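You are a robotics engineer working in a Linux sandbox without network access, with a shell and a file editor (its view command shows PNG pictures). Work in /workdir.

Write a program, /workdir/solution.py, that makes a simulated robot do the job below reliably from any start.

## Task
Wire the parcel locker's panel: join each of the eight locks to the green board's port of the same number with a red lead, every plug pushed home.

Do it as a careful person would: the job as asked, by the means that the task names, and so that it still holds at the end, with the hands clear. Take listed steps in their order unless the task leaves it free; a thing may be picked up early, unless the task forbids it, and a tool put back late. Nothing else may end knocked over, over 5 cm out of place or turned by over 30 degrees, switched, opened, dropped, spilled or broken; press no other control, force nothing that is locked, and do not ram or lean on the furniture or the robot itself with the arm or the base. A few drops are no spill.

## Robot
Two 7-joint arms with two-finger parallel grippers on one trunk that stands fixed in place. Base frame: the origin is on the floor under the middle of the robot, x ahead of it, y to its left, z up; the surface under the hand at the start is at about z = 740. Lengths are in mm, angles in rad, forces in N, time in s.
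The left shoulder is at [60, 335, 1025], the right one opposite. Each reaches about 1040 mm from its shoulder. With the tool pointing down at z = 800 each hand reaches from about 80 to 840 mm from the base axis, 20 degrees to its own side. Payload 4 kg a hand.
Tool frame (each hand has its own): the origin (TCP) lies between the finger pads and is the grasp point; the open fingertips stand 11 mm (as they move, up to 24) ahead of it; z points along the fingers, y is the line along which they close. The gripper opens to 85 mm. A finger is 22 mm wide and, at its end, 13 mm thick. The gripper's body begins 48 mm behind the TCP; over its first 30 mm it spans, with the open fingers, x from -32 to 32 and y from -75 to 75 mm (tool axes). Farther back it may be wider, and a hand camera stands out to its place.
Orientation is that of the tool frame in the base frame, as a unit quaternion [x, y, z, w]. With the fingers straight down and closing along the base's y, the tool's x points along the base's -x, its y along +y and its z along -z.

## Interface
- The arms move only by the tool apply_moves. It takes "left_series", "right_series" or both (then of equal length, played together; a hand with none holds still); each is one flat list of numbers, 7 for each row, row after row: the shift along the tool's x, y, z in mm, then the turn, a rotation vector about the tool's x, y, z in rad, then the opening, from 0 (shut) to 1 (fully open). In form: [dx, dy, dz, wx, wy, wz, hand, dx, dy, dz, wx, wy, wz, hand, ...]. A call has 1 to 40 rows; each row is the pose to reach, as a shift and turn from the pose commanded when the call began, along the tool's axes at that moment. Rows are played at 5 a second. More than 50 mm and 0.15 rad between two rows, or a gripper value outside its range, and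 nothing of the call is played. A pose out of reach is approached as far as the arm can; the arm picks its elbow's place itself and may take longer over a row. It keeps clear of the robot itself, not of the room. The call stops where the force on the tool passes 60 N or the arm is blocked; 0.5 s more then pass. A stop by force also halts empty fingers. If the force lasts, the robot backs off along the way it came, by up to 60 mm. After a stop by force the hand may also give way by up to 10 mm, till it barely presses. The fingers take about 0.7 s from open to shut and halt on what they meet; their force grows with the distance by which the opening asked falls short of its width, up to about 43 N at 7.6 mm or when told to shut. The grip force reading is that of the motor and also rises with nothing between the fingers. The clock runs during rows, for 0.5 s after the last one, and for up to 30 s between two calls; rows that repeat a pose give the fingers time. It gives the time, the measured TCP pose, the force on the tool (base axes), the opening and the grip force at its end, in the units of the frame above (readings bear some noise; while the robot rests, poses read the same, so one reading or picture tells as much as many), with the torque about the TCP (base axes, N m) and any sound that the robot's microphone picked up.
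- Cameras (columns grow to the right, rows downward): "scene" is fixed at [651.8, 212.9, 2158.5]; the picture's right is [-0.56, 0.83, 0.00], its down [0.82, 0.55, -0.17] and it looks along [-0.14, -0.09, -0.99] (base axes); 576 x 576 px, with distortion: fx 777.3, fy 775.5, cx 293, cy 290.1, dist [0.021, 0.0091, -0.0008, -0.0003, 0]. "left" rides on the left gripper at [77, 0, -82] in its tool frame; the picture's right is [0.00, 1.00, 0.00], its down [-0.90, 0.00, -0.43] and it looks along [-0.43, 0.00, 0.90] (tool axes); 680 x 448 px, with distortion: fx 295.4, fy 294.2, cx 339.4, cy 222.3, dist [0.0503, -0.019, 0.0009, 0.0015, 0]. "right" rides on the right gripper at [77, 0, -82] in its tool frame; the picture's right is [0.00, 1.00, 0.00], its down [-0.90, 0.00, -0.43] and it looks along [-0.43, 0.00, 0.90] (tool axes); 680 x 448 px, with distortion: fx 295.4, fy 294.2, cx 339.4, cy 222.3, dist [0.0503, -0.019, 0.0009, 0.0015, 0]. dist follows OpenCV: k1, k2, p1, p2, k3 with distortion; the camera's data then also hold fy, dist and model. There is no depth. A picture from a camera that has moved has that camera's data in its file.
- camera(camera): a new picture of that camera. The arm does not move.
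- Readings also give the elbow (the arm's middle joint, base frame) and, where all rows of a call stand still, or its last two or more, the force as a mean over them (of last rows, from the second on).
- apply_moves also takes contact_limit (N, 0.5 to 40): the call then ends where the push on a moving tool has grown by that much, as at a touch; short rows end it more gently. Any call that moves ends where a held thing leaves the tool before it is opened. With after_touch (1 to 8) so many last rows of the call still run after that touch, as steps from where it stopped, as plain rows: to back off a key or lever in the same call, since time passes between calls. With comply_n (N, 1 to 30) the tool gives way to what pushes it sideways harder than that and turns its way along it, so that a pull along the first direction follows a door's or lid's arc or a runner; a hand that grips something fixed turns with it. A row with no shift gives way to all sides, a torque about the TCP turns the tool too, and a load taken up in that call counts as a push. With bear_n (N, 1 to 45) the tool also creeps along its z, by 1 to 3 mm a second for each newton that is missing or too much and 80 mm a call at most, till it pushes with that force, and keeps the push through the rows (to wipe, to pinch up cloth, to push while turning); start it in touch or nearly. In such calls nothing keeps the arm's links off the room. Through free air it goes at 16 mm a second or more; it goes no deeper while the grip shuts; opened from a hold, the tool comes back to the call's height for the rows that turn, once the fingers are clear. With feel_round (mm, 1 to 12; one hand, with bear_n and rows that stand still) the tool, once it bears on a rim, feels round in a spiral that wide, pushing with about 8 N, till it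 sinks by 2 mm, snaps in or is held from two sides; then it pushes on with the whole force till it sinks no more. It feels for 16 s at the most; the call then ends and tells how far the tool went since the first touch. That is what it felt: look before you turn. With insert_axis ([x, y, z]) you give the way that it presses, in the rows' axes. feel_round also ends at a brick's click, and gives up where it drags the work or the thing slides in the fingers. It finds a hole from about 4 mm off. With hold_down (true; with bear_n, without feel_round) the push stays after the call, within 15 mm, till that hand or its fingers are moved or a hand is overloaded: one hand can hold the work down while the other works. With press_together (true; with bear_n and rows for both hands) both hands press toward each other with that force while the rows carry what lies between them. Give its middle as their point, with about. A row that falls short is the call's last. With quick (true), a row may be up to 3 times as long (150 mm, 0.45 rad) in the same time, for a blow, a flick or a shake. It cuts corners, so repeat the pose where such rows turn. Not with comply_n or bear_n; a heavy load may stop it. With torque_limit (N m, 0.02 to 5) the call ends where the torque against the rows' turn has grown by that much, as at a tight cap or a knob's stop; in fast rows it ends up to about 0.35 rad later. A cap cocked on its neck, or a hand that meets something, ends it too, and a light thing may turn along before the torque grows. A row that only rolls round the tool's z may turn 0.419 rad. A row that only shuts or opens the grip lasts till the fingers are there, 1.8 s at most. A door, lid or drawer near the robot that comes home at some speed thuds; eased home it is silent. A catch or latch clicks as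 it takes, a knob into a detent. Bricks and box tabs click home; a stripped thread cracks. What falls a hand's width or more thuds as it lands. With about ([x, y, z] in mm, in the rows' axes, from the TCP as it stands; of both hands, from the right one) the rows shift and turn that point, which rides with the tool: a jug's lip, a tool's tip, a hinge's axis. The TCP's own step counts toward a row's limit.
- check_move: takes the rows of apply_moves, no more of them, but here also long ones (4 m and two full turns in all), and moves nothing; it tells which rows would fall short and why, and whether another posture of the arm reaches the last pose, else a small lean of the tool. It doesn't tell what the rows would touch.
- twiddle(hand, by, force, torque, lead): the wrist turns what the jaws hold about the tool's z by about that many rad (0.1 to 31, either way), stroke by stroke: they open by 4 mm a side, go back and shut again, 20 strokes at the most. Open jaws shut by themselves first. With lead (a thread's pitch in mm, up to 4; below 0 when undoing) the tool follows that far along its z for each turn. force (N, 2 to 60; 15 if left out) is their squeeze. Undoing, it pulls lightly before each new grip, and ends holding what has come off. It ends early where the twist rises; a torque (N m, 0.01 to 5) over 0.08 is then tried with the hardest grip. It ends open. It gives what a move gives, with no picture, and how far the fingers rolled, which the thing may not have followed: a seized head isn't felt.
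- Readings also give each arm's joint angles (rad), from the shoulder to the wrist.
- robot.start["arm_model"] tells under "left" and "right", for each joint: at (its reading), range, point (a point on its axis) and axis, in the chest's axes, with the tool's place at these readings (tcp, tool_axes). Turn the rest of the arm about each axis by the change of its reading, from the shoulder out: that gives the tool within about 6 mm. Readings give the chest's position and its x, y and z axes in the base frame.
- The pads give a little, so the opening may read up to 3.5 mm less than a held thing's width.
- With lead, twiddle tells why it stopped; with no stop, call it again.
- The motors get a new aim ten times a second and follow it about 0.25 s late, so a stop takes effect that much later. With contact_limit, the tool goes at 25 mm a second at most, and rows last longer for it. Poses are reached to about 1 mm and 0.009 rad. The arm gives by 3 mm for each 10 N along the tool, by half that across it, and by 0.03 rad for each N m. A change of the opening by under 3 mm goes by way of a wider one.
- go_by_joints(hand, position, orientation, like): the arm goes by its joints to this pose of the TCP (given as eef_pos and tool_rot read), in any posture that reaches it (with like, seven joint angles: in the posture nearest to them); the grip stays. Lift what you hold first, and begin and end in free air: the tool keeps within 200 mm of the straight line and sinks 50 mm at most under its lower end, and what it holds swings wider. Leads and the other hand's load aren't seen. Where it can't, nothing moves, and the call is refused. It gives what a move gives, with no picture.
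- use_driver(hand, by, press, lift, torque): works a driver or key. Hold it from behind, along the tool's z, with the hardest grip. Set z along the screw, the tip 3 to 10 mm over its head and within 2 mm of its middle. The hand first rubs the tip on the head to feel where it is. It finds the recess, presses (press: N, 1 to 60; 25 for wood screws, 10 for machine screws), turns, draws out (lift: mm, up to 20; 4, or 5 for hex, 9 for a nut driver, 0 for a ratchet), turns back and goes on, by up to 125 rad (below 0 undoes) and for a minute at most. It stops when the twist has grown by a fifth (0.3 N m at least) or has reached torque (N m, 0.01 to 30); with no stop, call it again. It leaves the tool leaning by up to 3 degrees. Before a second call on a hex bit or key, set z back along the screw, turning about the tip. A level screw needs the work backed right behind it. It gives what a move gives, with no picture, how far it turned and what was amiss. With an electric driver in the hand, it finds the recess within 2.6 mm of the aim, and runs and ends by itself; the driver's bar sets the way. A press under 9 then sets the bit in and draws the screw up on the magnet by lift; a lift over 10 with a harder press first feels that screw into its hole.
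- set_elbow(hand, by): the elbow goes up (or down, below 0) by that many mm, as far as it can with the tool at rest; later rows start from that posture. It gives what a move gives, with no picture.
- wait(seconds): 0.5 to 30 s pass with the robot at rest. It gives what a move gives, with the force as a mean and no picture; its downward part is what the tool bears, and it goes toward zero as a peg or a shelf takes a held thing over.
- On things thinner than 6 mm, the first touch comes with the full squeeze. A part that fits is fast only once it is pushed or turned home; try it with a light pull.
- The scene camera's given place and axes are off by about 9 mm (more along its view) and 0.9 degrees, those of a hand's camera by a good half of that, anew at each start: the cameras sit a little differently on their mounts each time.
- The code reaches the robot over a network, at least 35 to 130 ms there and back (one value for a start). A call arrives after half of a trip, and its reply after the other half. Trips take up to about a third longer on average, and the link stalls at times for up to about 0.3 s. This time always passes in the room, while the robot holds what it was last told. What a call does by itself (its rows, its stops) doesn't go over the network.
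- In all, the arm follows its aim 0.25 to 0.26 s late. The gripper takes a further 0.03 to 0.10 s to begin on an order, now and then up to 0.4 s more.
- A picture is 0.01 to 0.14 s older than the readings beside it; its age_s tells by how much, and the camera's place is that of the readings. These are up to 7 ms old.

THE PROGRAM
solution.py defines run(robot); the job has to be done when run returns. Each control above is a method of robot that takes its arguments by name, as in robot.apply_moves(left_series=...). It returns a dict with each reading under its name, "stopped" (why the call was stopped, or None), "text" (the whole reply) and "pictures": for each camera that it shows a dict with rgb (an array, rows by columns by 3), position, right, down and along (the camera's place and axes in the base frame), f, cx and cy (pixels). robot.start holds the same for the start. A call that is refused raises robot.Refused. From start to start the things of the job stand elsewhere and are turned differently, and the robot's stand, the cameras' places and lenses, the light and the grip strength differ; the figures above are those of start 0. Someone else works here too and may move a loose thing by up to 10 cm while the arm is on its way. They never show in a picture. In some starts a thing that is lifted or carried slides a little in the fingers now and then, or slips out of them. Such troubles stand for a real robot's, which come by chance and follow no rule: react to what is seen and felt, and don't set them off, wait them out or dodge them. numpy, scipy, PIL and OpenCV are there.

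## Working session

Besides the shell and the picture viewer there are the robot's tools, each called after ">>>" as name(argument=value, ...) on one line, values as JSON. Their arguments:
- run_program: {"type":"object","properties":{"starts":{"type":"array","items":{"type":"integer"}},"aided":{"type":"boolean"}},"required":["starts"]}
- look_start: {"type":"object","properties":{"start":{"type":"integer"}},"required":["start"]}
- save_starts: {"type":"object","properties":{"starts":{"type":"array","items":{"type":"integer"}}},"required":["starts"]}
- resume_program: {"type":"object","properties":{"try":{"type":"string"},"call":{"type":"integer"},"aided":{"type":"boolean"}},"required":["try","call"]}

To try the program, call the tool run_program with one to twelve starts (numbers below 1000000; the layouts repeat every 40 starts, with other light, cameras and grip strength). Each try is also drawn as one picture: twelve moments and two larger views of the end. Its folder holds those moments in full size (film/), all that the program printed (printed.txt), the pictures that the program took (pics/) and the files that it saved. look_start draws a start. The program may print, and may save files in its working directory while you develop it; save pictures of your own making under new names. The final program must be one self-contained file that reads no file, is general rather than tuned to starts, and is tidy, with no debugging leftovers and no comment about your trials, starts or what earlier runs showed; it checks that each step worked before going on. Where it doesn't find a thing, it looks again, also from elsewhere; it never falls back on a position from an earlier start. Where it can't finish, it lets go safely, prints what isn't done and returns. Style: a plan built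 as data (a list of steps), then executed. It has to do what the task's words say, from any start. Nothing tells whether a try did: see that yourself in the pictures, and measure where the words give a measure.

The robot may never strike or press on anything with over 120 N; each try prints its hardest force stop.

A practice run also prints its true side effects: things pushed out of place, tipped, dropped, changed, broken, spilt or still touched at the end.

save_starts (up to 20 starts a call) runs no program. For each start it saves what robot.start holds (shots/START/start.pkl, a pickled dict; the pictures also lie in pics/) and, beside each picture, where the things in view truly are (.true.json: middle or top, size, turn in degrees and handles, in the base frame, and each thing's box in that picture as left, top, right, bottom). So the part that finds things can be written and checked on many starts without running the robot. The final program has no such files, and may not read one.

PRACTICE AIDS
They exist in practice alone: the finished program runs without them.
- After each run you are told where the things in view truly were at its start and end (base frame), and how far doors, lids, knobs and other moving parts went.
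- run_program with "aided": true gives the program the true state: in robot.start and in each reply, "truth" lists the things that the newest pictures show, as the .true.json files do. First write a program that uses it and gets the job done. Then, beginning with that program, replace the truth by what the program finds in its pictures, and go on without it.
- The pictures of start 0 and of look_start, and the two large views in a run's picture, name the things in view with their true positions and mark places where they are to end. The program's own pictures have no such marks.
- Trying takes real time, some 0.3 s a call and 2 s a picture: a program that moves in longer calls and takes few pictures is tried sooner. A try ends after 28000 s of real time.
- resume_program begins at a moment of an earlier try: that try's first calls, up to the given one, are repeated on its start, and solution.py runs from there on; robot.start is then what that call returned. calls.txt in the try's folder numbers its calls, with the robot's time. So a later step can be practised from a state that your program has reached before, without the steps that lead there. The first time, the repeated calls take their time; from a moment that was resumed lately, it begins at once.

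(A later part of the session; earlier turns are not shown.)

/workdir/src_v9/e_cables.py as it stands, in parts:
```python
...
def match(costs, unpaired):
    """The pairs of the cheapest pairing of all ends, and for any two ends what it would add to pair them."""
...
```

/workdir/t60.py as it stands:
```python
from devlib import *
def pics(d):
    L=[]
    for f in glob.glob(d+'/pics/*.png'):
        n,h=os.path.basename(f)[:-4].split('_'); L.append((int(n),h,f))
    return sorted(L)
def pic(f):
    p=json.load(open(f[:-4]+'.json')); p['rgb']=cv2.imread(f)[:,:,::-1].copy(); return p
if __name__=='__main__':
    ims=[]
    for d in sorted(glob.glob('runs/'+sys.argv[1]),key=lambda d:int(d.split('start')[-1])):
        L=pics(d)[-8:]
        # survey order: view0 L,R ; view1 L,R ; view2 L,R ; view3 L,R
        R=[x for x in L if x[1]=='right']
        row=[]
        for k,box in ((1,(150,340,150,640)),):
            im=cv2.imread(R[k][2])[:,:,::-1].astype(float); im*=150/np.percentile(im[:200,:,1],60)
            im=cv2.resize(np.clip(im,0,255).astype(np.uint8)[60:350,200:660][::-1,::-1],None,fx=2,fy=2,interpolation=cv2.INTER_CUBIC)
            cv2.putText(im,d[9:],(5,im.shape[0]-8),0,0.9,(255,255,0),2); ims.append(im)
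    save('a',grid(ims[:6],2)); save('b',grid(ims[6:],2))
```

```bash
cd /workdir && cat src_v8/i_job.py
```

```text
# ---------------------------------------------------------------- the job

# Camera places (x, y, z, yaw, tilt) of the left hand; the right hand's are mirrored.
SEARCH_VIEWS = [(330, 230, 1200, 0, 15), (420, 300, 1260, -15, 5)]
CALIBRATION_VIEWS = [(-190, 220, 200, 0, 18), (-125, 130, 200, 40, 10), (-140, 290, 200, -30, 10), (-110, 250, 215, 0, -3)]
# Camera places (x, left y, right y, z, tilt) of both hands, and how they are shifted for further looks.
SURVEY_VIEWS = [(-300, 330, -110, 300, -3), (-300, 110, -330, 300, -3), (-172, 110, -330, 230, 0), (-172, 330, -110, 230, 0)]
SURVEY_SHIFTS = [(0, 0, 0), (35, 45, -15), (-45, -45, 10), (60, -25, 50)]
CARRY_Z, HOVER_Z, CLEAR_Z = 62.0, 70.0, 125.0
MOST_ROUNDS = 60


class Trouble(Exception):
    """A step did not work; the message says what was noticed."""


class Job:
    """The steps that a plan can name."""

    def __init__(self, robot):
        self.arms = Arms(robot)
        self.scene, self.filled = None, set()
        self.history = History([], [], [])
        self.index = self.grasp = self.held = None
        self.shut = False

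    def execute(self, steps):
        for name, *arguments in steps:
            getattr(self, name)(*arguments)

    def go(self, waypoints, trouble, **options):
        stopped = self.arms.move({self.grasp.hand: waypoints}, **options)
        if stopped:
            raise Trouble(f"{trouble} ({stopped})")

    # -- looking

    def visit(self, place):
        """Takes both cameras to mirrored places and returns their pictures in the base frame."""
        arms, (x, y, z, yaw, tilt) = self.arms, place
        arms.move({hand: [arms.eye(hand, x, SIDE[hand] * y, z, SIDE[hand] * yaw, tilt)] for hand in HANDS})
        arms.rest()
        return [(hand, arms.look(hand, Frame())) for hand in HANDS]

    def straighten(self):
        """Brings the raised arms into the working posture; tells whether one of them had to move."""
        arms = self.arms
        return any([arms.unwind(hand, arms.eye(hand, -250, SIDE[hand] * 260, 380)) for hand in HANDS if arms.twisted(hand)])

    def find_bench(self):
        arms = self.arms
        for place in [None] + SEARCH_VIEWS:
            arms.frame = Frame()
            panel, score = find_panel([view for _, view in self.visit(place)] if place else
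                                      [View(arms.robot.start["pictures"][hand]) for hand in HANDS])
            if score > 0.45:
                arms.frame = panel
                self.straighten()
                found = calibrate([shot for place in CALIBRATION_VIEWS for shot in self.visit(place)], panel)
                if found:
                    arms.frame, arms.mount = found
                    return
        raise Trouble("the panel was not found")

    def survey(self, attempt=0):
        arms, views = self.arms, []
        dx, dy, dz = SURVEY_SHIFTS[attempt]
        for x, left, right, z, tilt in SURVEY_VIEWS:
            paths = {hand: [arms.eye(hand, x + dx, y + dy, z + dz, 0, tilt)] for hand, y in zip(HANDS, (left, right))}
            arms.move(paths)
            if not views and self.straighten():
                arms.move(paths)
            arms.rest()
            views += [add_shades(arms.look(hand)) for hand in HANDS]
        self.scene = Scene(views + (self.scene.views[:len(views)] if attempt else []), self.filled, self.scene)
        for kind, number in sorted(self.filled - self.scene.filled):
            print(f"The plug has come out of {kind} {number}.")
        self.filled = set(self.scene.filled)

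    # -- taking hold

    def approach(self, index, grasp):
        """Brings the shut fingers over the spot, and the other hand out of the way."""
        self.index, self.grasp = index, grasp
        arms, hand, other = self.arms, grasp.hand, HANDS[grasp.hand == "left"]
        above, axes = grasp_pose(grasp, max(HOVER_Z, skim_of(grasp.spot) + 25))
        between = (arms.aim(hand)[0] + above) / 2 * [1, 1, 0] + 150 * Z
        stopped = arms.move({hand: [(between, tool_axes(grasp.yaw / 2, grasp.tilt / 2), 2.0), (above, axes, None)],
                             other: [arms.eye(other, -260, SIDE[other] * 370, 290)]})
        if stopped:
            raise Trouble(f"the hand did not get over the lead ({stopped})")

    def take_aim(self):
        """Checks from close by that the plug is still there, and finds its pose more exactly."""
        self.arms.rest()
        plug, close = self.scene.ends[self.index].plug, add_shades(self.arms.look(self.grasp.hand))
        seen = fit_plug([close], plug, hold=(0, 0, 200, 0, 200))
        if plug_score([close], seen) < 0.4 or np.linalg.norm(seen.middle - plug.middle) > 5:
            raise Trouble("the plug is not where it was seen")
        plug = fit_plug(showing(self.scene.views, plug.middle) + [close, close], plug)
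        self.grasp = self.grasp._replace(spot=Spot(*plug, PLUG_RADIUS))

    def lower(self, position, beyond):
        """Lets the hand down to a position, or `beyond` it, till it touches; returns the height that it got to."""
        self.arms.move({self.grasp.hand: [(position - beyond * Z, None, None)]}, step=4, contact_limit=5)
        return self.arms.pose(self.grasp.hand)[0][2]

    def grip(self):
        """Combs in to the spot, feels for the table beside it, with narrower fingers if need be, and shuts them."""
        arms, grasp, hand, spot = self.arms, self.grasp, self.grasp.hand, self.grasp.spot
        position, axes = grasp_pose(grasp)
        skim = grasp_pose(grasp, skim_of(spot))[0]
        above = (skim + grasp.entry) * [1, 1, 0] + arms.aim(hand)[0] * Z
        self.go([(above, axes, None), (skim + grasp.entry + 8 * Z, None, None)], "the way down is blocked", step=25)
        sag = 0.85 * (arms.aim(hand)[0] - arms.pose(hand)[0])
        self.go([(skim + sag + grasp.entry, None, None), (skim + sag, None, None)] + [(None, None, grasp.opening)] * 2,
                "the way to the lead is blocked", step=10)
        width = PLUG_WIDTH if spot.radius == PLUG_RADIUS else CABLE_WIDTH
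        short = self.lower(position + sag, 8 * lying(spot)) - position[2]
        if 1.8 < short < 8:
            arms.move({hand: [(None, None, width + 2.5)] * 3})
            short = self.lower(position + sag, 8 * lying(spot)) - position[2]
        if short > 5:
            raise Trouble("a finger landed on something")
        self.shut = True
        arms.move({hand: [(None, None, 0.0)] * 3})
        if abs(arms.opening(hand) - width) > 1.6:
            raise Trouble("the fingers did not get just what they went for")
        if spot.radius == PLUG_RADIUS:
            position, axes = arms.pose(hand)
            middle = spot.middle + Z * (PLUG_RADIUS - spot.middle[2]) * lying(spot)
            along = direction(grasp.yaw, pitch_of(spot) + 0.02 * (not lying(spot) and self.scene.ends[self.index].socket is None))
            self.held = Plug((middle - position) @ axes * [1, 0, 1], unit(along @ axes * [1, 0, 1]))

    def slide_out(self):
        """Leaves by the way that the fingers came, from under the hanging cables."""
        start = self.arms.aim(self.grasp.hand)[0] + 6 * Z
        if self.grasp.entry.any():
            self.arms.move({self.grasp.hand: [(start, None, None), (start + self.grasp.entry, None, None)]}, step=5, contact_limit=5)

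    def lift(self):
        """Raises the plug over the other leads and checks that none of them has come up with it."""
        arms, hand = self.arms, self.grasp.hand
        start, axes = arms.aim(hand)
        raised = start + Z * max(0.0, CARRY_Z - (start + axes @ self.held.middle)[2])
        self.go([(start + 12 * Z, None, None), (raised + X * min(0.0, -60 - start[0]), None, None)],
                "the plug could not be lifted", step=20)
        position, axes = arms.pose(hand)
        if crossed(arms.look(hand), Plug(position + axes @ self.held.middle, axes @ self.held.axis)):
            arms.move({hand: [(raised, None, None), (start + 25 * Z, None, None)]}, step=25)
            arms.move({hand: [(start - 8 * Z, None, None)]}, step=5, contact_limit=5)
            self.grasp = self.grasp._replace(spot=self.grasp.spot._replace(middle=start + axes @ self.held.middle))
            self.held = None
            raise Trouble("another cable lies over the plug")

    # -- working with the lead

    def insert(self, socket):
        arms, hand = self.arms, self.grasp.hand
        axes = tool_axes(0.0, np.arcsin(self.held.axis[2]))
        tip = self.held.middle + TIP * self.held.axis

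        def at(x, z=SOCKET_Z):
            return np.array([x, SOCKET_Y[socket], z]) - axes @ tip

        self.go([(at(-25, CARRY_Z), axes, None), (at(-12), None, None), (at(-4), None, None)],
                "the plug did not get to the socket", step=25)
        position, turned = arms.pose(hand)
        error = (position + turned @ tip - at(0) - axes @ tip) * [0, 1, 1]
        self.go([(at(-3) - error, None, None)], "the plug did not get to the socket")
        arms.heard = ""
        self.filled.add(socket)
        self.scene.homes.pop(socket, None)
        arms.move({hand: [(at(26) - error, None, None)]}, step=2, contact_limit=18)
        if "snap" not in arms.heard:
            self.go([(at(-3) - error, axes, None)], "the plug did not come out again", step=10)
            arms.move({hand: [(None, None, None)]}, bear_n=18, feel_round=6, insert_axis=axes[0].tolist())
        if "snap" not in arms.heard:
            self.go([(at(-20) - error, axes, None)], "the plug did not come out again", step=10)
            self.filled.remove(socket)
            raise Trouble("the plug did not snap home")
        arms.move({hand: [(arms.pose(hand)[0] - 0.5 * X, axes, None)]})
        self.scene.ends[self.index] = End(seated(socket), socket)

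    def press(self, socket):
        arms, hand = self.arms, self.grasp.hand
        self.history.pressed.append(socket)
        del self.scene.homes[socket]
        arms.move({hand: [(arms.aim(hand)[0] + 25 * X, None, None)]}, step=2, contact_limit=18)
        arms.move({hand: [(arms.pose(hand)[0] - 0.5 * X, None, None)]})

    def unplug(self, socket):
        self.go([(self.arms.aim(self.grasp.hand)[0] - 35 * X, None, None)], "the plug did not come out", step=4)
        self.filled.remove(socket)
        print(f"Took a wrong plug out of {socket[0]} {socket[1]}.")

    def draw(self, way, plug):
        """Draws the pinched cable over the table, and its plug after it."""
        arms, hand = self.arms, self.grasp.hand
        start = arms.aim(hand)[0] * [1, 1, 0] + grasp_pose(self.grasp, skim_of(self.grasp.spot))[0] * Z
        arms.move({hand: [(start, None, None), (start + way, None, None)]}, step=5,
                  contact_limit=max(2.0, 5.5 - np.linalg.norm(arms.force(hand))))
        self.history.spent.append(self.grasp.spot)
        self.history.drawn.append(self.scene.ends[self.index].plug.middle)
        self.scene.ends[self.index] = End(plug, None)

    def lay_down(self):
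        """Lays the held plug on a free part of the table."""
        arms, hand = self.arms, self.grasp.hand
        start, axes = arms.aim(hand)
        offset, axis = axes @ self.held.middle, axes @ self.held.axis
        berth = free_berth(self.scene, self.index, start + offset, heading_of(Plug(None, axis)))
        level = Z * max(start[2], CARRY_Z - offset[2])
        arms.move({hand: [(start * [1, 1, 0] + level, None, None), ((berth - offset) * [1, 1, 0] + level, None, None),
                          (berth - offset + 20 * Z, None, None)]}, step=25)
        arms.move({hand: [(arms.aim(hand)[0] * [1, 1, 0] + (berth - offset - 3 * Z) * Z, None, None)]}, step=5, contact_limit=5)
        self.scene.ends[self.index] = End(Plug(berth, axis), None)
        self.let_go()

    def let_go(self):
        """Opens the fingers just enough and goes up, giving way to a cable that clings to them."""
        arms, hand = self.arms, self.grasp.hand
        opening = max(22.0, arms.opening(hand) + 9 * self.shut)
        front = max(arms.aim(hand)[0][0], -50.0)
        self.shut, self.held = False, None
        arms.move({hand: [(None, None, min(opening, FULL_OPENING))] * 3})
        for guard in 4 * [{"contact_limit": 3}] + [{}]:
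            position = arms.aim(hand)[0]
            if not arms.move({hand: [(position + Z * max(0.0, CLEAR_Z - position[2]), None, None)]}, step=5, **guard):
                return
            aside = arms.aim(hand)[0] + 20 * unit(arms.force(hand) * [1, 1, 0] + X)
            arms.move({hand: [(np.minimum(aside, [front, np.inf, np.inf]), None, None)]}, step=10)

    def recover(self):
        self.history.spent.append(self.grasp.spot)
        if self.held and self.arms.opening(self.grasp.hand) > PLUG_WIDTH - 4:
            self.lay_down()
        else:
            self.let_go()

    # -- the whole job

    def undone(self):
        """The locks that the last survey did not show joined to their ports, with both plugs home."""
        scene = self.scene
        return [n for n in LOCK_Y if scene is None or not scene.wired(n)
                or scene.slipped(("lock", n), 2.0) or scene.slipped(("port", n), 2.0)]

    def wire(self):
        """Plans and executes one plug's steps at a time, with a new survey after each, till all locks are wired."""
        attempt = 0
        for _ in range(MOST_ROUNDS):
            steps = Planner(self.arms, self.scene, self.history).steps(attempt)
            if steps:
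                attempt = 0
                try:
                    self.execute(steps)
                except Trouble as trouble:
                    print(f"Letting go to look again: {trouble}.")
                    self.recover()
            elif self.undone() and attempt + 1 < len(SURVEY_SHIFTS):
                attempt += 1
            else:
                return
            self.survey(attempt)

    def park(self):
        self.arms.move({hand: [self.arms.eye(hand, -280, SIDE[hand] * 280, 340)] for hand in HANDS})


PLAN = [("find_bench",), ("survey",), ("wire",), ("park",)]


def run(robot):
    job = Job(robot)
    try:
        job.execute(PLAN)
    except Trouble as trouble:
        print(f"Stopped: {trouble}.")
    print(f"Not done: locks {job.undone()}." if job.undone() else "All eight locks are wired.")
```

```bash
cd /workdir && python3 - <<'E'
import os,re,collections
tried=collections.defaultdict(list)
for d in sorted(os.listdir('runs')):
    m=re.match(r'(\d+)_start(\d+)',d)
    if m: tried[int(m[2])%40].append((int(m[1]),int(m[2])))
for l in range(40): print(l, tried[l])
E
cat t61.py; cat clean.py
```

```text
0 [(3, 0), (4, 0), (5, 0), (6, 0), (9, 0), (10, 0), (11, 0), (15, 80), (22, 120), (25, 240)]
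1 [(4, 1), (8, 1), (9, 1), (14, 41), (23, 161)]
2 [(9, 2), (15, 82), (24, 162)]
3 [(9, 3), (12, 3), (15, 83), (24, 163)]
4 [(9, 4), (15, 84), (23, 164)]
5 [(7, 5), (9, 5), (14, 45), (23, 165)]
6 [(7, 6), (9, 6), (15, 86), (20, 86), (21, 86), (22, 126), (23, 166), (25, 246), (29, 286)]
7 [(9, 7), (15, 87), (22, 127), (23, 167), (25, 247), (29, 287)]
8 [(7, 8), (9, 8), (14, 48), (24, 168)]
9 [(9, 9), (14, 49), (24, 169)]
10 [(9, 10), (15, 90), (24, 170)]
11 [(13, 11), (24, 171)]
12 [(13, 12), (23, 172)]
13 [(13, 13), (24, 173)]
14 [(13, 14), (14, 54), (15, 94), (17, 94), (18, 94), (19, 94), (22, 134), (25, 254)]
15 [(13, 15), (24, 175)]
16 [(13, 16), (22, 136), (25, 256)]
17 [(13, 17), (23, 177)]
18 [(13, 18), (14, 58), (15, 98), (22, 138), (23, 178), (25, 258)]
19 [(13, 19), (22, 139), (25, 259), (29, 299)]
20 [(13, 20), (22, 140), (25, 260)]
21 [(13, 21), (22, 141), (23, 181), (25, 261)]
22 [(7, 22), (8, 22), (9, 22), (15, 102), (22, 142), (25, 262)]
23 [(13, 23), (24, 183)]
24 [(14, 24), (15, 104), (16, 104), (22, 144), (23, 184), (25, 264), (29, 304)]
25 [(14, 25), (24, 185)]
26 [(14, 26), (24, 186)]
27 [(14, 27), (24, 187)]
28 [(14, 28), (15, 108), (22, 148), (23, 188)]
29 [(14, 29), (23, 189), (25, 269), (29, 309)]
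30 [(26, 30)]
31 [(26, 31)]
32 [(26, 32)]
33 [(26, 33)]
34 [(26, 34)]
35 [(26, 35)]
36 [(26, 36), (29, 76)]
37 [(26, 37), (29, 77)]
38 [(26, 38), (28, 38), (29, 118), (29, 158), (29, 198), (29, 38), (29, 78)]
39 [(26, 39)]
from clean import *
ims=[];faces=[]
for d in sorted(glob.glob('runs/'+sys.argv[1]),key=lambda d:int(d.split('start')[-1])):
    C=Clean(d); V=C.views(-1)
    Scene.as_coiled=lambda s:0.0
    S=Scene(V,set(),None)
    print(d,C.F.values,len(C.surveys),'filled',len(S.filled),'ends',len(S.ends)); print('  ',desc(S)); print('   out',np.array([S.seats[s][0] for s in SOCKET_Y]).round(1),flush=True)
    im,px=top(V,18,0.88,(-215,25),(-410,410)); cv2.putText(im,d[9:],(5,im.shape[0]-8),0,0.7,(255,255,0),2); ims.append(im)
    # the face, from the calibration views
    ys,zs=np.meshgrid(np.arange(400,-400,-0.43),np.arange(84,22,-0.43)); pts=np.dstack([0*ys,ys,zs]); acc=np.zeros(pts.shape); best=np.zeros(ys.shape)
    for n,h,f in C.P[:8]:
        v=C.view(f,h); r=pts-v.position; w=(v.sample(pts,v.clear)>.99)*r[...,0]/np.linalg.norm(r,axis=-1)**3; m=w>best
        acc[m]=v.sample(pts,v.rgb,True)[m]*190/np.median(v.rgb[...,1][v.clear>0]); best=np.maximum(best,w)
    faces.append(np.clip(acc,0,255))
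save('a',grid(ims,2)); save('b',np.vstack(faces))
"""offline access to a run of the clean build"""
from devlib import *
from t60 import pics,pic
class Clean:
    def __init__(self,d):
        self.d=d; self.start=int(d.split('start')[-1]); self.L=pics(d)
        s=pickle.load(open(f'shots/{self.start}/start.pkl','rb')); self.rel={}
        for h in HANDS:
            p=s['pictures'][h]; A=View(p).given; R=Rotation.from_quat(s[h+'_tool_rot']).as_matrix()
            self.rel[h]=(A[1].T@(np.array(s[h+'_eef_pos'])-A[0]),A[1].T@R)
        self.P=[x for x in self.L if x[0]>0]
        c=d+'/cal.pkl'
        if not os.path.exists(c):
            panel,score=find_panel([View(s['pictures'][h]) for h in HANDS])
            F,m=calibrate([(h,self.view(f,h,Frame(),np.zeros(6))) for n,h,f in self.P[:8]],panel)
            pickle.dump((F.values,m),open(c,'wb'))
        v,self.m=pickle.load(open(c,'rb')); self.F=Frame(*v)
        L=[l.split() for l in open(d+'/calls.txt')]
        cams=[int(l[0]) for l in L if l[3]=='camera']; assert len(cams)==len(self.P),(len(cams),len(self.P))
        self.bycall=dict(zip(cams,self.P))
        import re
        t=''.join({'apply_moves':'m','wait':'w','camera':'c','go_by_joints':'J'}[l[3]] for l in L)
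        self.surveys=[[k+1 for k in range(m.start(),m.end()) if t[k]=='c'] for m in re.finditer(r'(?:mJ*m?wcc){4}',t)][1:]
    def view(self,f,h,F=None,m=None,opening=85.):
        v=View(pic(f),self.m[h] if m is None else m,F or self.F); p,A=v.given
        v.tool=(p+A@self.rel[h][0],A@self.rel[h][1]); v.hide_fingers(*v.tool,opening); v.hand=h; return v
    def views(self,k): return [add_shades(self.view(self.bycall[c][2],self.bycall[c][1])) for c in self.surveys[k]]
def nm(S,i):
    e=S.ends[i]
    return (e.socket[0][0].upper()+str(e.socket[1])) if e.socket else '%d(%.0f,%.0f,%.0f|%.0f)'%(i,*e.plug.middle,np.degrees(heading_of(e.plug)))
def desc(S): return ' ; '.join(f'{nm(S,l.ends[0])}-{nm(S,l.ends[1])} {l.cost:.0f}/{l.margin:.0f}' for l in S.leads)
```

```bash
cd /workdir && cat src_v8/d_plugs.py src_v8/f_scene.py
```

```text
# ---------------------------------------------------------------- finding plugs

Plug = namedtuple("Plug", "middle axis")
CELL = 2.0
GRID_X, GRID_Y = np.arange(-440.0, 1.0, CELL), np.arange(-560.0, 561.0, CELL)
SEATED_X, TABLE_EDGE_X = -14.0, -345.0
OUTLINE_S, OUTLINE_T = np.meshgrid(np.arange(-33.0, 30.0, 0.9), np.arange(-9.9, 10.0, 0.9))


def seated(socket):
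    return Plug(np.array([SEATED_X, SOCKET_Y[socket], SOCKET_Z]), X)


def add_shades(view):
    """Gives the view `shades`: how red and how grey each pixel is against the green mat, and whether it is seen."""
    rgb = view.rgb + 4
    values = view.sample(box_corners(np.arange(-290, -15, 6), np.arange(-420, 421, 6), [0])[None],
                         np.dstack([rgb, view.clear]))[0]
    values = values[values[:, 3] > 0.99, :3]
    if len(values) == 0:
        values = rgb.reshape(-1, 3)
    rgb = rgb / np.median(values[values[:, 1] >= np.median(values[:, 1])], 0).astype(np.float32)
    red = np.clip((rgb[..., 0] - 1.3 * rgb[..., 1] - 0.06) / 0.6, 0, 1)
    soft = cv2.GaussianBlur(rgb, (0, 0), 0.6)
    grey = np.clip((np.log(soft[..., 2] / soft[..., 1]) - 0.035) / 0.07, 0, 1) * np.clip(1 - 2 * red, 0, 1)
    view.shades = (np.dstack([red, grey, np.ones_like(red)]) * view.clear[..., None]).astype(np.float32)
    return view


def facing(view, plug):
    """A grid on the plane through the plug's axis that faces the camera, and the slant of the view to it."""
    ray = unit(plug.middle - view.position)
    along = float(np.clip(ray @ plug.axis, -0.9, 0.9))
    across = unit(np.cross(ray, plug.axis))
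    points = plug.middle + OUTLINE_S[..., None] * plug.axis + OUTLINE_T[..., None] * across
    return points, abs(along) / np.sqrt(1 - along ** 2)


def outline(slant):
    """How a plug and the start of its cable cover that grid, and how far each place is outside the plug."""
    s, t = OUTLINE_S, abs(OUTLINE_T)

    def outside(first, last, radius):
        bulge = slant * np.sqrt(np.maximum(radius ** 2 - t ** 2, 0))
        return np.maximum(t - radius, np.maximum(first - bulge - s, s - last - bulge) / np.hypot(1, slant))

    gap = np.minimum.reduce([outside(-BODY, BODY, 5.9), outside(TAIL, -BODY, 2.9), outside(BODY, TIP - 1.5, 2.4)])
    body = np.clip(0.5 - gap / 2.0, 0, 1)
    return body, np.clip(0.5 - (t - 2.0) / 2.0, 0, 1) * (s < -BODY) * (1 - body), gap


def plug_misses(views, plug, models):
    """How the pictures differ from a plug at this pose. Red in front of the plug hides it and counts little."""
    out = []
    for view, (body, cable, gap) in zip(views, models):
        red, grey, seen = np.moveaxis(view.sample(facing(view, plug)[0], view.shades), -1, 0)
        sharp = min(1.0, 230 / np.linalg.norm(plug.middle - view.position)) ** 2
        out.append(sharp * (grey - body * (seen - 0.9 * np.minimum(2 * red, seen))) * (gap < 3.5))
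        out.append(sharp * 0.7 * (red - seen) * cable * (OUTLINE_S > -30))
    return np.ravel(out)


def fit_plug(views, plug, hold=(0.0, 0.0, 0.4, 0.0, 0.4)):
    """The pose near `plug` that fits the pictures best; `hold` ties x, y, z, yaw and pitch to the guess."""
    def pose(x):
        return Plug(x[:3], direction(x[3], x[4]))

    steps, hold = np.array([0.5, 0.5, 0.5, 0.025, 0.025]), np.array(hold)
    first = np.r_[plug.middle, np.arctan2(plug.axis[1], plug.axis[0]), np.arcsin(plug.axis[2])]
    x = first
    for _ in range(6):
        models = [outline(facing(view, pose(x))[1]) for view in views]
        misses = plug_misses(views, pose(x), models)
        slopes = np.stack([plug_misses(views, pose(x + d), models) - plug_misses(views, pose(x - d), models)
                           for d in np.diag(steps)], 1) / 2
        change = np.linalg.solve(slopes.T @ slopes + np.diag(hold + 0.3), slopes.T @ misses + hold * (x - first) / steps)
        x = x - steps * np.clip(1.4 * change, -4, 4)
        if abs(change).max() < 0.15:
            break
    return pose(x)


def plug_score(views, plug):
    """Near 1 where every picture that sees the place shows a plug there, with its red cable behind it."""
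    parts, weights = [], []
    for view in views:
        points, slant = facing(view, plug)
        _, cable, gap = outline(slant)
        red, grey, seen = np.moveaxis(view.sample(points, view.shades), -1, 0)
        core, rim, start = gap < -1.0, (gap > 1.5) & (gap < 4) & (OUTLINE_S > TAIL), cable > 0.7
        weight = np.mean((seen - 0.9 * np.minimum(2 * red, seen))[core])
        if weight > 0.15:
            filled = grey[core].mean() / weight
            rooted = (red[start].sum() + 0.5 * (1 - seen[start]).sum()) / max(start.sum(), 1)
            parts.append(filled * (0.3 + 0.7 * min(1.0, 1.5 * rooted)) - 0.6 * grey[rim].mean())
            weights.append(weight)
    return np.dot(parts, weights) / (np.sum(weights) + 0.15) if parts else 0.0


def showing(views, point):
    return [view for view in views if view.sample(point + np.outer([-1, 0, 1], 12 * X)[None], view.clear).max() > 0.9]


def crossed(view, plug):
    """Whether a cable lies between the camera and this plug."""
    points = plug.middle + np.arange(-BODY, TIP - 3)[:, None] * plug.axis
    rgb = view.sample(points[None], cv2.GaussianBlur(view.rgb, (0, 0), 1.5))[0] + 6
    redness = rgb[:, 0] / rgb[:, 1]
    return redness.max() > 1.3 * min(np.percentile(redness, 20), 1.2)


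def covered(view, plugs):
    """The pixels that these plugs cover."""
    mask = np.zeros(view.clear.shape, np.uint8)
    for plug in plugs:
        points, slant = facing(view, plug)
        cv2.fillConvexPoly(mask, cv2.convexHull(view.project(points[outline(slant)[2] < 0.3]).round().astype(np.int32)), 1)
    return mask


def blot_out(view, plugs):
    """Marks the pixels of known plugs as hardly seen, so that they explain no other plug."""
    red, grey, seen = np.moveaxis(view.shades, -1, 0)
    mask = covered(view, plugs) > 0
    view.shades = np.dstack([red, grey * ~mask, np.where(mask, np.minimum(seen, 0.3 + red), seen)])


def plug_guesses(views, z):
    """[(score, plug)] where the pictures, laid on the level z, look like a level plug."""
    red, grey, seen = np.moveaxis(sum(view.level(view.shades, GRID_X, GRID_Y, z) for view in views), -1, 0)
    filled = grey / (seen - 0.7 * red + 0.15)
    red, grey = red / (seen + 0.15), grey / (seen + 0.15)
    places = np.argwhere((cv2.blur(filled, (5, 5)) > 0.4) & (cv2.blur(grey, (21, 21)) < 0.6)
                         & (cv2.blur(red, (35, 35)) > 0.004) & (GRID_X[:, None] > TABLE_EDGE_X))
    if len(places) == 0:
        return []
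    yaws = np.arange(0, 2 * np.pi, np.pi / 18)

    def mean(image, along, across):
        spots = box_corners(along, across, [0])
        shifts = (Rotation.from_euler("z", yaws[:, None]).as_matrix() @ spots.T)[:, :2] / CELL
        cells = places[:, None, :, None] + shifts.round().astype(int)
        return image[cells[:, :, 0].clip(0, len(GRID_X) - 1), cells[:, :, 1].clip(0, len(GRID_Y) - 1)].mean(-1)

    flanks = [mean(grey, [-16, -8, 0, 8, 16], [side]) for side in (-9, 9)]
    score = (0.6 * mean(filled, [-12, -6, 0, 6, 12], [-3.5, 0, 3.5]) + 0.15 * mean(filled, [-19, -16, 17, 20], [0])
             + 0.3 * mean(red, [-25, -28, -31], [0]) - 0.3 * np.minimum(*flanks) - 0.15 * np.maximum(*flanks)
             - 0.15 * mean(grey, [-19, 19], [-6, 6]))
    guesses = []
    for k in np.argsort(-score.max(1)):
        middle = np.array([GRID_X[places[k, 0]], GRID_Y[places[k, 1]], z])
        if score[k].max() < 0.42 or len(guesses) > 40:
            break
        if all(np.linalg.norm(middle - other.middle) > 8 for _, other in guesses):
            guesses.append((score[k].max(), Plug(middle, direction(yaws[score[k].argmax()]))))
    return guesses


def find_plugs(views, filled):
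    """The loose plugs, clearest first; `filled` names the sockets that hold one."""
    kept = [view.shades for view in views]
    for view in views:
        blot_out(view, [seated(socket) for socket in filled])
    found = []
    for levels, least in (((6,), 0.7), ((6, 11), 0.5), ((6, 11, 17, 24, 32, 40, 48), 0.45)):
        guesses = sorted((g for z in levels for g in plug_guesses(views, z)), key=lambda g: -g[0])
        for _, guess in guesses[:40]:
            near = showing(views, guess.middle)
            if len(found) >= len(SOCKET_Y) - len(filled) or plug_score(near, guess) < least - 0.3:
                continue
            plug = fit_plug(near, guess)
            if plug.middle[2] > PLUG_RADIUS + 3:
                plug = fit_plug(near, plug)
            if (plug_score(near, plug) > least and plug.middle[2] > 2 and furniture_gap(plug.middle) > 1
                    and all(np.linalg.norm(plug.middle - other.middle) > 9 for other in found)):
                found.append(plug)
                for view in near:
                    blot_out(view, [plug])
        if len(found) >= len(SOCKET_Y) - len(filled):
            break
    for view, shades in zip(views, kept):
        view.shades = shades
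    return found


# ---------------------------------------------------------------- what lies on the bench

End = namedtuple("End", "plug socket")
Lead = namedtuple("Lead", "ends course cost margin")
# Costs in pairing the ends: the most for a cable that cannot be followed, for an end left alone and for going against
# the earlier pairs; and the margin over the next best pairing that counts as certain.
UNTRACED, UNPAIRED, MEMORY, CERTAIN = 50.0, 38.0, 26.0, 9.0


class Clutter(namedtuple("Clutter", "place radius give end arc")):
    """Balls that stand for plugs and cables: how far each may be pushed, whose it is and how far behind its tail."""

    def where(self, mask):
        return Clutter(*(column[mask] for column in self))

    def near(self, point, reach):
        return self.where(np.linalg.norm(self.place[:, :2] - point[:2], axis=1) < reach)


def seating(views, socket):
    """How far from home a plug stands in this socket, and how clearly its cable is seen to begin there."""
    outs, sides = np.arange(-9.0, 17.0, 0.5), np.arange(-5.0, 5.1)
    tail = seated(socket).middle + TAIL * X
    total = np.zeros((len(sides), len(outs), 3))
    for view in views:
        ray = unit(tail - view.position)
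        rim = CABLE_RADIUS * ray[0] / np.hypot(*ray[1:])
        shades = view.sample(tail + (rim - outs)[:, None] * X + sides[:, None, None] * Y, view.shades)
        total += np.minimum(shades / [0.7, 1, 1], 1) * (300 / np.linalg.norm(tail - view.position)) ** 2
    edge = np.correlate((total[..., 0] / (total[..., 2] + 0.05)).max(0), np.sign(np.arange(-7, 8)) / 7, "valid")
    return np.average(outs[7:-7], weights=np.exp(40 * edge)), edge.max()


def right_way_round(space, plug):
    """The plug, turned end for end if its cable clearly leaves it on the other side."""
    turned = Plug(plug.middle, -plug.axis)
    ahead, behind = (follow(space, p, strides=7, width=60)[-1].cost[0] for p in (plug, turned))
    return turned if behind < ahead - 4 else plug


def change(a, b):
    """Grows from 0 to 1 with the way that a plug would have gone from pose a to pose b."""
    way = np.linalg.norm(a.middle - b.middle) + 15 * np.linalg.norm(a.axis - b.axis)
    return min(1.0, np.log1p((way / 6) ** 2) / 6)


def hook(first, second):
    """The first point's index on the first course from which it winds round the second, over and under; or None."""
    def cross(a, b):
        return a[..., 0] * b[..., 1] - a[..., 1] * b[..., 0]

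    a, b, gap = np.diff(first, axis=0)[:, None], np.diff(second, axis=0), second[:-1] - first[:-1, None]
    area = cross(a, b) + 1e-9
    s, t = cross(gap, b) / area, cross(gap, a) / area
    rise = gap[..., 2] + t * b[:, 2] - s * a[..., 2]
    windings = ((s >= 0) & (s < 1) & (t >= 0) & (t < 1)) * np.sign(area) * np.clip(rise / 3, -1, 1)
    total = windings.sum()
    return int(np.argmax((windings * total > 0).any(1))) if abs(total) > 1.3 else None


class Scene:
    """The plugs, loose or in sockets, and which two of them belong to one lead."""

    def __init__(self, views, filled, earlier):
        self.views = views
        self.seats = {socket: seating(views, socket) for socket in SOCKET_Y}
        filled = {socket for socket, (out, clarity) in self.seats.items()
                  if (clarity > 0.2 if socket in filled else clarity > 0.45 and out < 4)}
        loose = []
        for plug in find_plugs(views, filled):
            entered = {s for s in SOCKET_Y if np.linalg.norm((plug.middle - seated(s).middle) * [0.6, 1, 1]) < 7}
            filled |= entered
            loose += [] if entered else [plug]
        self.filled = filled
        self.homes = {s: (earlier.homes if earlier else {}).get(s, self.seats[s][0]) for s in filled}
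        self.ends = [End(seated(socket), socket) for socket in SOCKET_Y if socket in filled]
        space = RedSpace(views, [end.plug for end in self.ends] + loose)
        self.ends += [End(right_way_round(space, plug), None) for plug in loose]
        self.pair_ends(space, earlier)
        self.clutter = self.gather()

    def pair_ends(self, space, earlier):
        """Finds the leads and their courses; one that is hard to follow is followed again, allowing for kinks."""
        ways = [follow(space, end.plug) for end in self.ends]
        traced, joined = np.full((len(ways), len(ways)), UNTRACED), {}
        for i, j in combinations(range(len(ways)), 2):
            cost, joined[i, j] = join(ways[i], ways[j])
            traced[i, j] = traced[j, i] = min(cost, UNTRACED)
        pairs, self.regret = match(self.recall(traced, earlier) if earlier else traced + self.as_coiled(), UNPAIRED)
        self.leads, self.courses = [], [trace_back(way, HALF_WAY + 1, 0) for way in ways]
        for i, j in pairs:
            course = joined[i, j] if traced[i, j] < UNTRACED else None
            if traced[i, j] > 0.6 * UNTRACED:
                cost, kinked = join(*(follow(space, self.ends[k].plug, width=700, limber=1.7) for k in (i, j)))
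                course = kinked if cost < min(traced[i, j], UNPAIRED) else course
            self.leads.append(Lead((i, j), course, traced[i, j], np.delete(self.regret[i], [i, j]).min(initial=UNTRACED)))
            if course is not None:
                self.courses[i], self.courses[j] = course, course[::-1]

    def as_coiled(self):
        """Costs that favour pairs which lie side by side, as the ends of an unused lead do."""
        middles, axes = (np.reshape([end.plug[k] for end in self.ends], (-1, 3)) for k in range(2))
        gaps = middles[:, None] - middles
        along = (gaps * (axes[:, None] + axes)).sum(-1) / 2
        return np.minimum(5.0, ((np.linalg.norm(gaps, axis=-1) - 47) / 25) ** 2 + (along / 15) ** 2)

    def recall(self, traced, earlier):
        """The costs, eased for the earlier pairs as far as their plugs can be told again; a surely wired lock stays so."""
        costs = traced.copy()
        for number in filter(earlier.wired, LOCK_Y):
            i, j = self.at(("lock", number)), self.at(("port", number))
            if None not in (i, j) and earlier.lead_of(earlier.at(("lock", number))).margin > 2 * CERTAIN:
                costs[i, j] = costs[j, i] = -UNTRACED
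        moved = 0.5 * MEMORY * np.reshape([[change(a.plug, b.plug) for b in earlier.ends] for a in self.ends],
                                          (len(self.ends), len(earlier.ends)))
        before = np.minimum(0.45 * earlier.regret, MEMORY)
        half = (moved[:, :, None] + before).min(1, initial=MEMORY)
        return costs + (half[:, None] + moved).min(-1, initial=MEMORY)

    def gather(self):
        body, cable = np.array([21.0, 16, 9, 5, 0, -5, -9, -16, -20]), np.arange(0, CABLE_LENGTH / 2, 2.5)
        radius = np.r_[np.where(abs(body) < BODY, PLUG_RADIUS + 0.3, 3.0), np.full(len(cable), CABLE_RADIUS)]
        arc = np.r_[TAIL - body, cable]
        parts = [np.empty((0, 7))]
        for i, ((middle, axis), socket) in enumerate(self.ends):
            steps = STRIDE * np.arange(len(self.courses[i]))
            place = np.vstack([middle + body[:, None] * axis,
                               np.transpose([np.interp(cable, steps, column) for column in self.courses[i].T])])
            give = np.clip(6 + 0.5 * arc, 2, 40) if socket else np.full(len(arc), 40.0 if self.anchor(i) else 60.0)
            parts.append(np.c_[place, radius, give, np.full(len(arc), i), arc])
        table = np.vstack(parts)
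        return Clutter(table[:, :3], *table[:, 3:].T)

    def at(self, socket):
        return next((i for i, end in enumerate(self.ends) if end.socket == socket), None)

    def lead_of(self, index):
        return next((lead for lead in self.leads if index in lead.ends), None)

    def partner(self, index):
        lead = self.lead_of(index)
        return None if lead is None else sum(lead.ends) - index

    def anchor(self, index):
        """The socket that holds the other end of this plug's lead, if any does."""
        other = self.partner(index)
        return None if other is None else self.ends[other].socket

    def hooks(self, index):
        """The places on this plug's course, as indices, where its cable is hooked round another lead."""
        found = (hook(self.courses[index], lead.course) for lead in self.leads if index not in lead.ends and lead.course is not None)
        return [k for k in found if k is not None]

    def wired(self, number):
        lock = self.at(("lock", number))
        return lock is not None and self.anchor(lock) == ("port", number)

    def slipped(self, socket, farthest_home):
        """Whether the plug stands farther out than it did when it had just been pushed in."""
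        return self.seats[socket][0] > min(self.homes[socket], farthest_home) + 0.85
```

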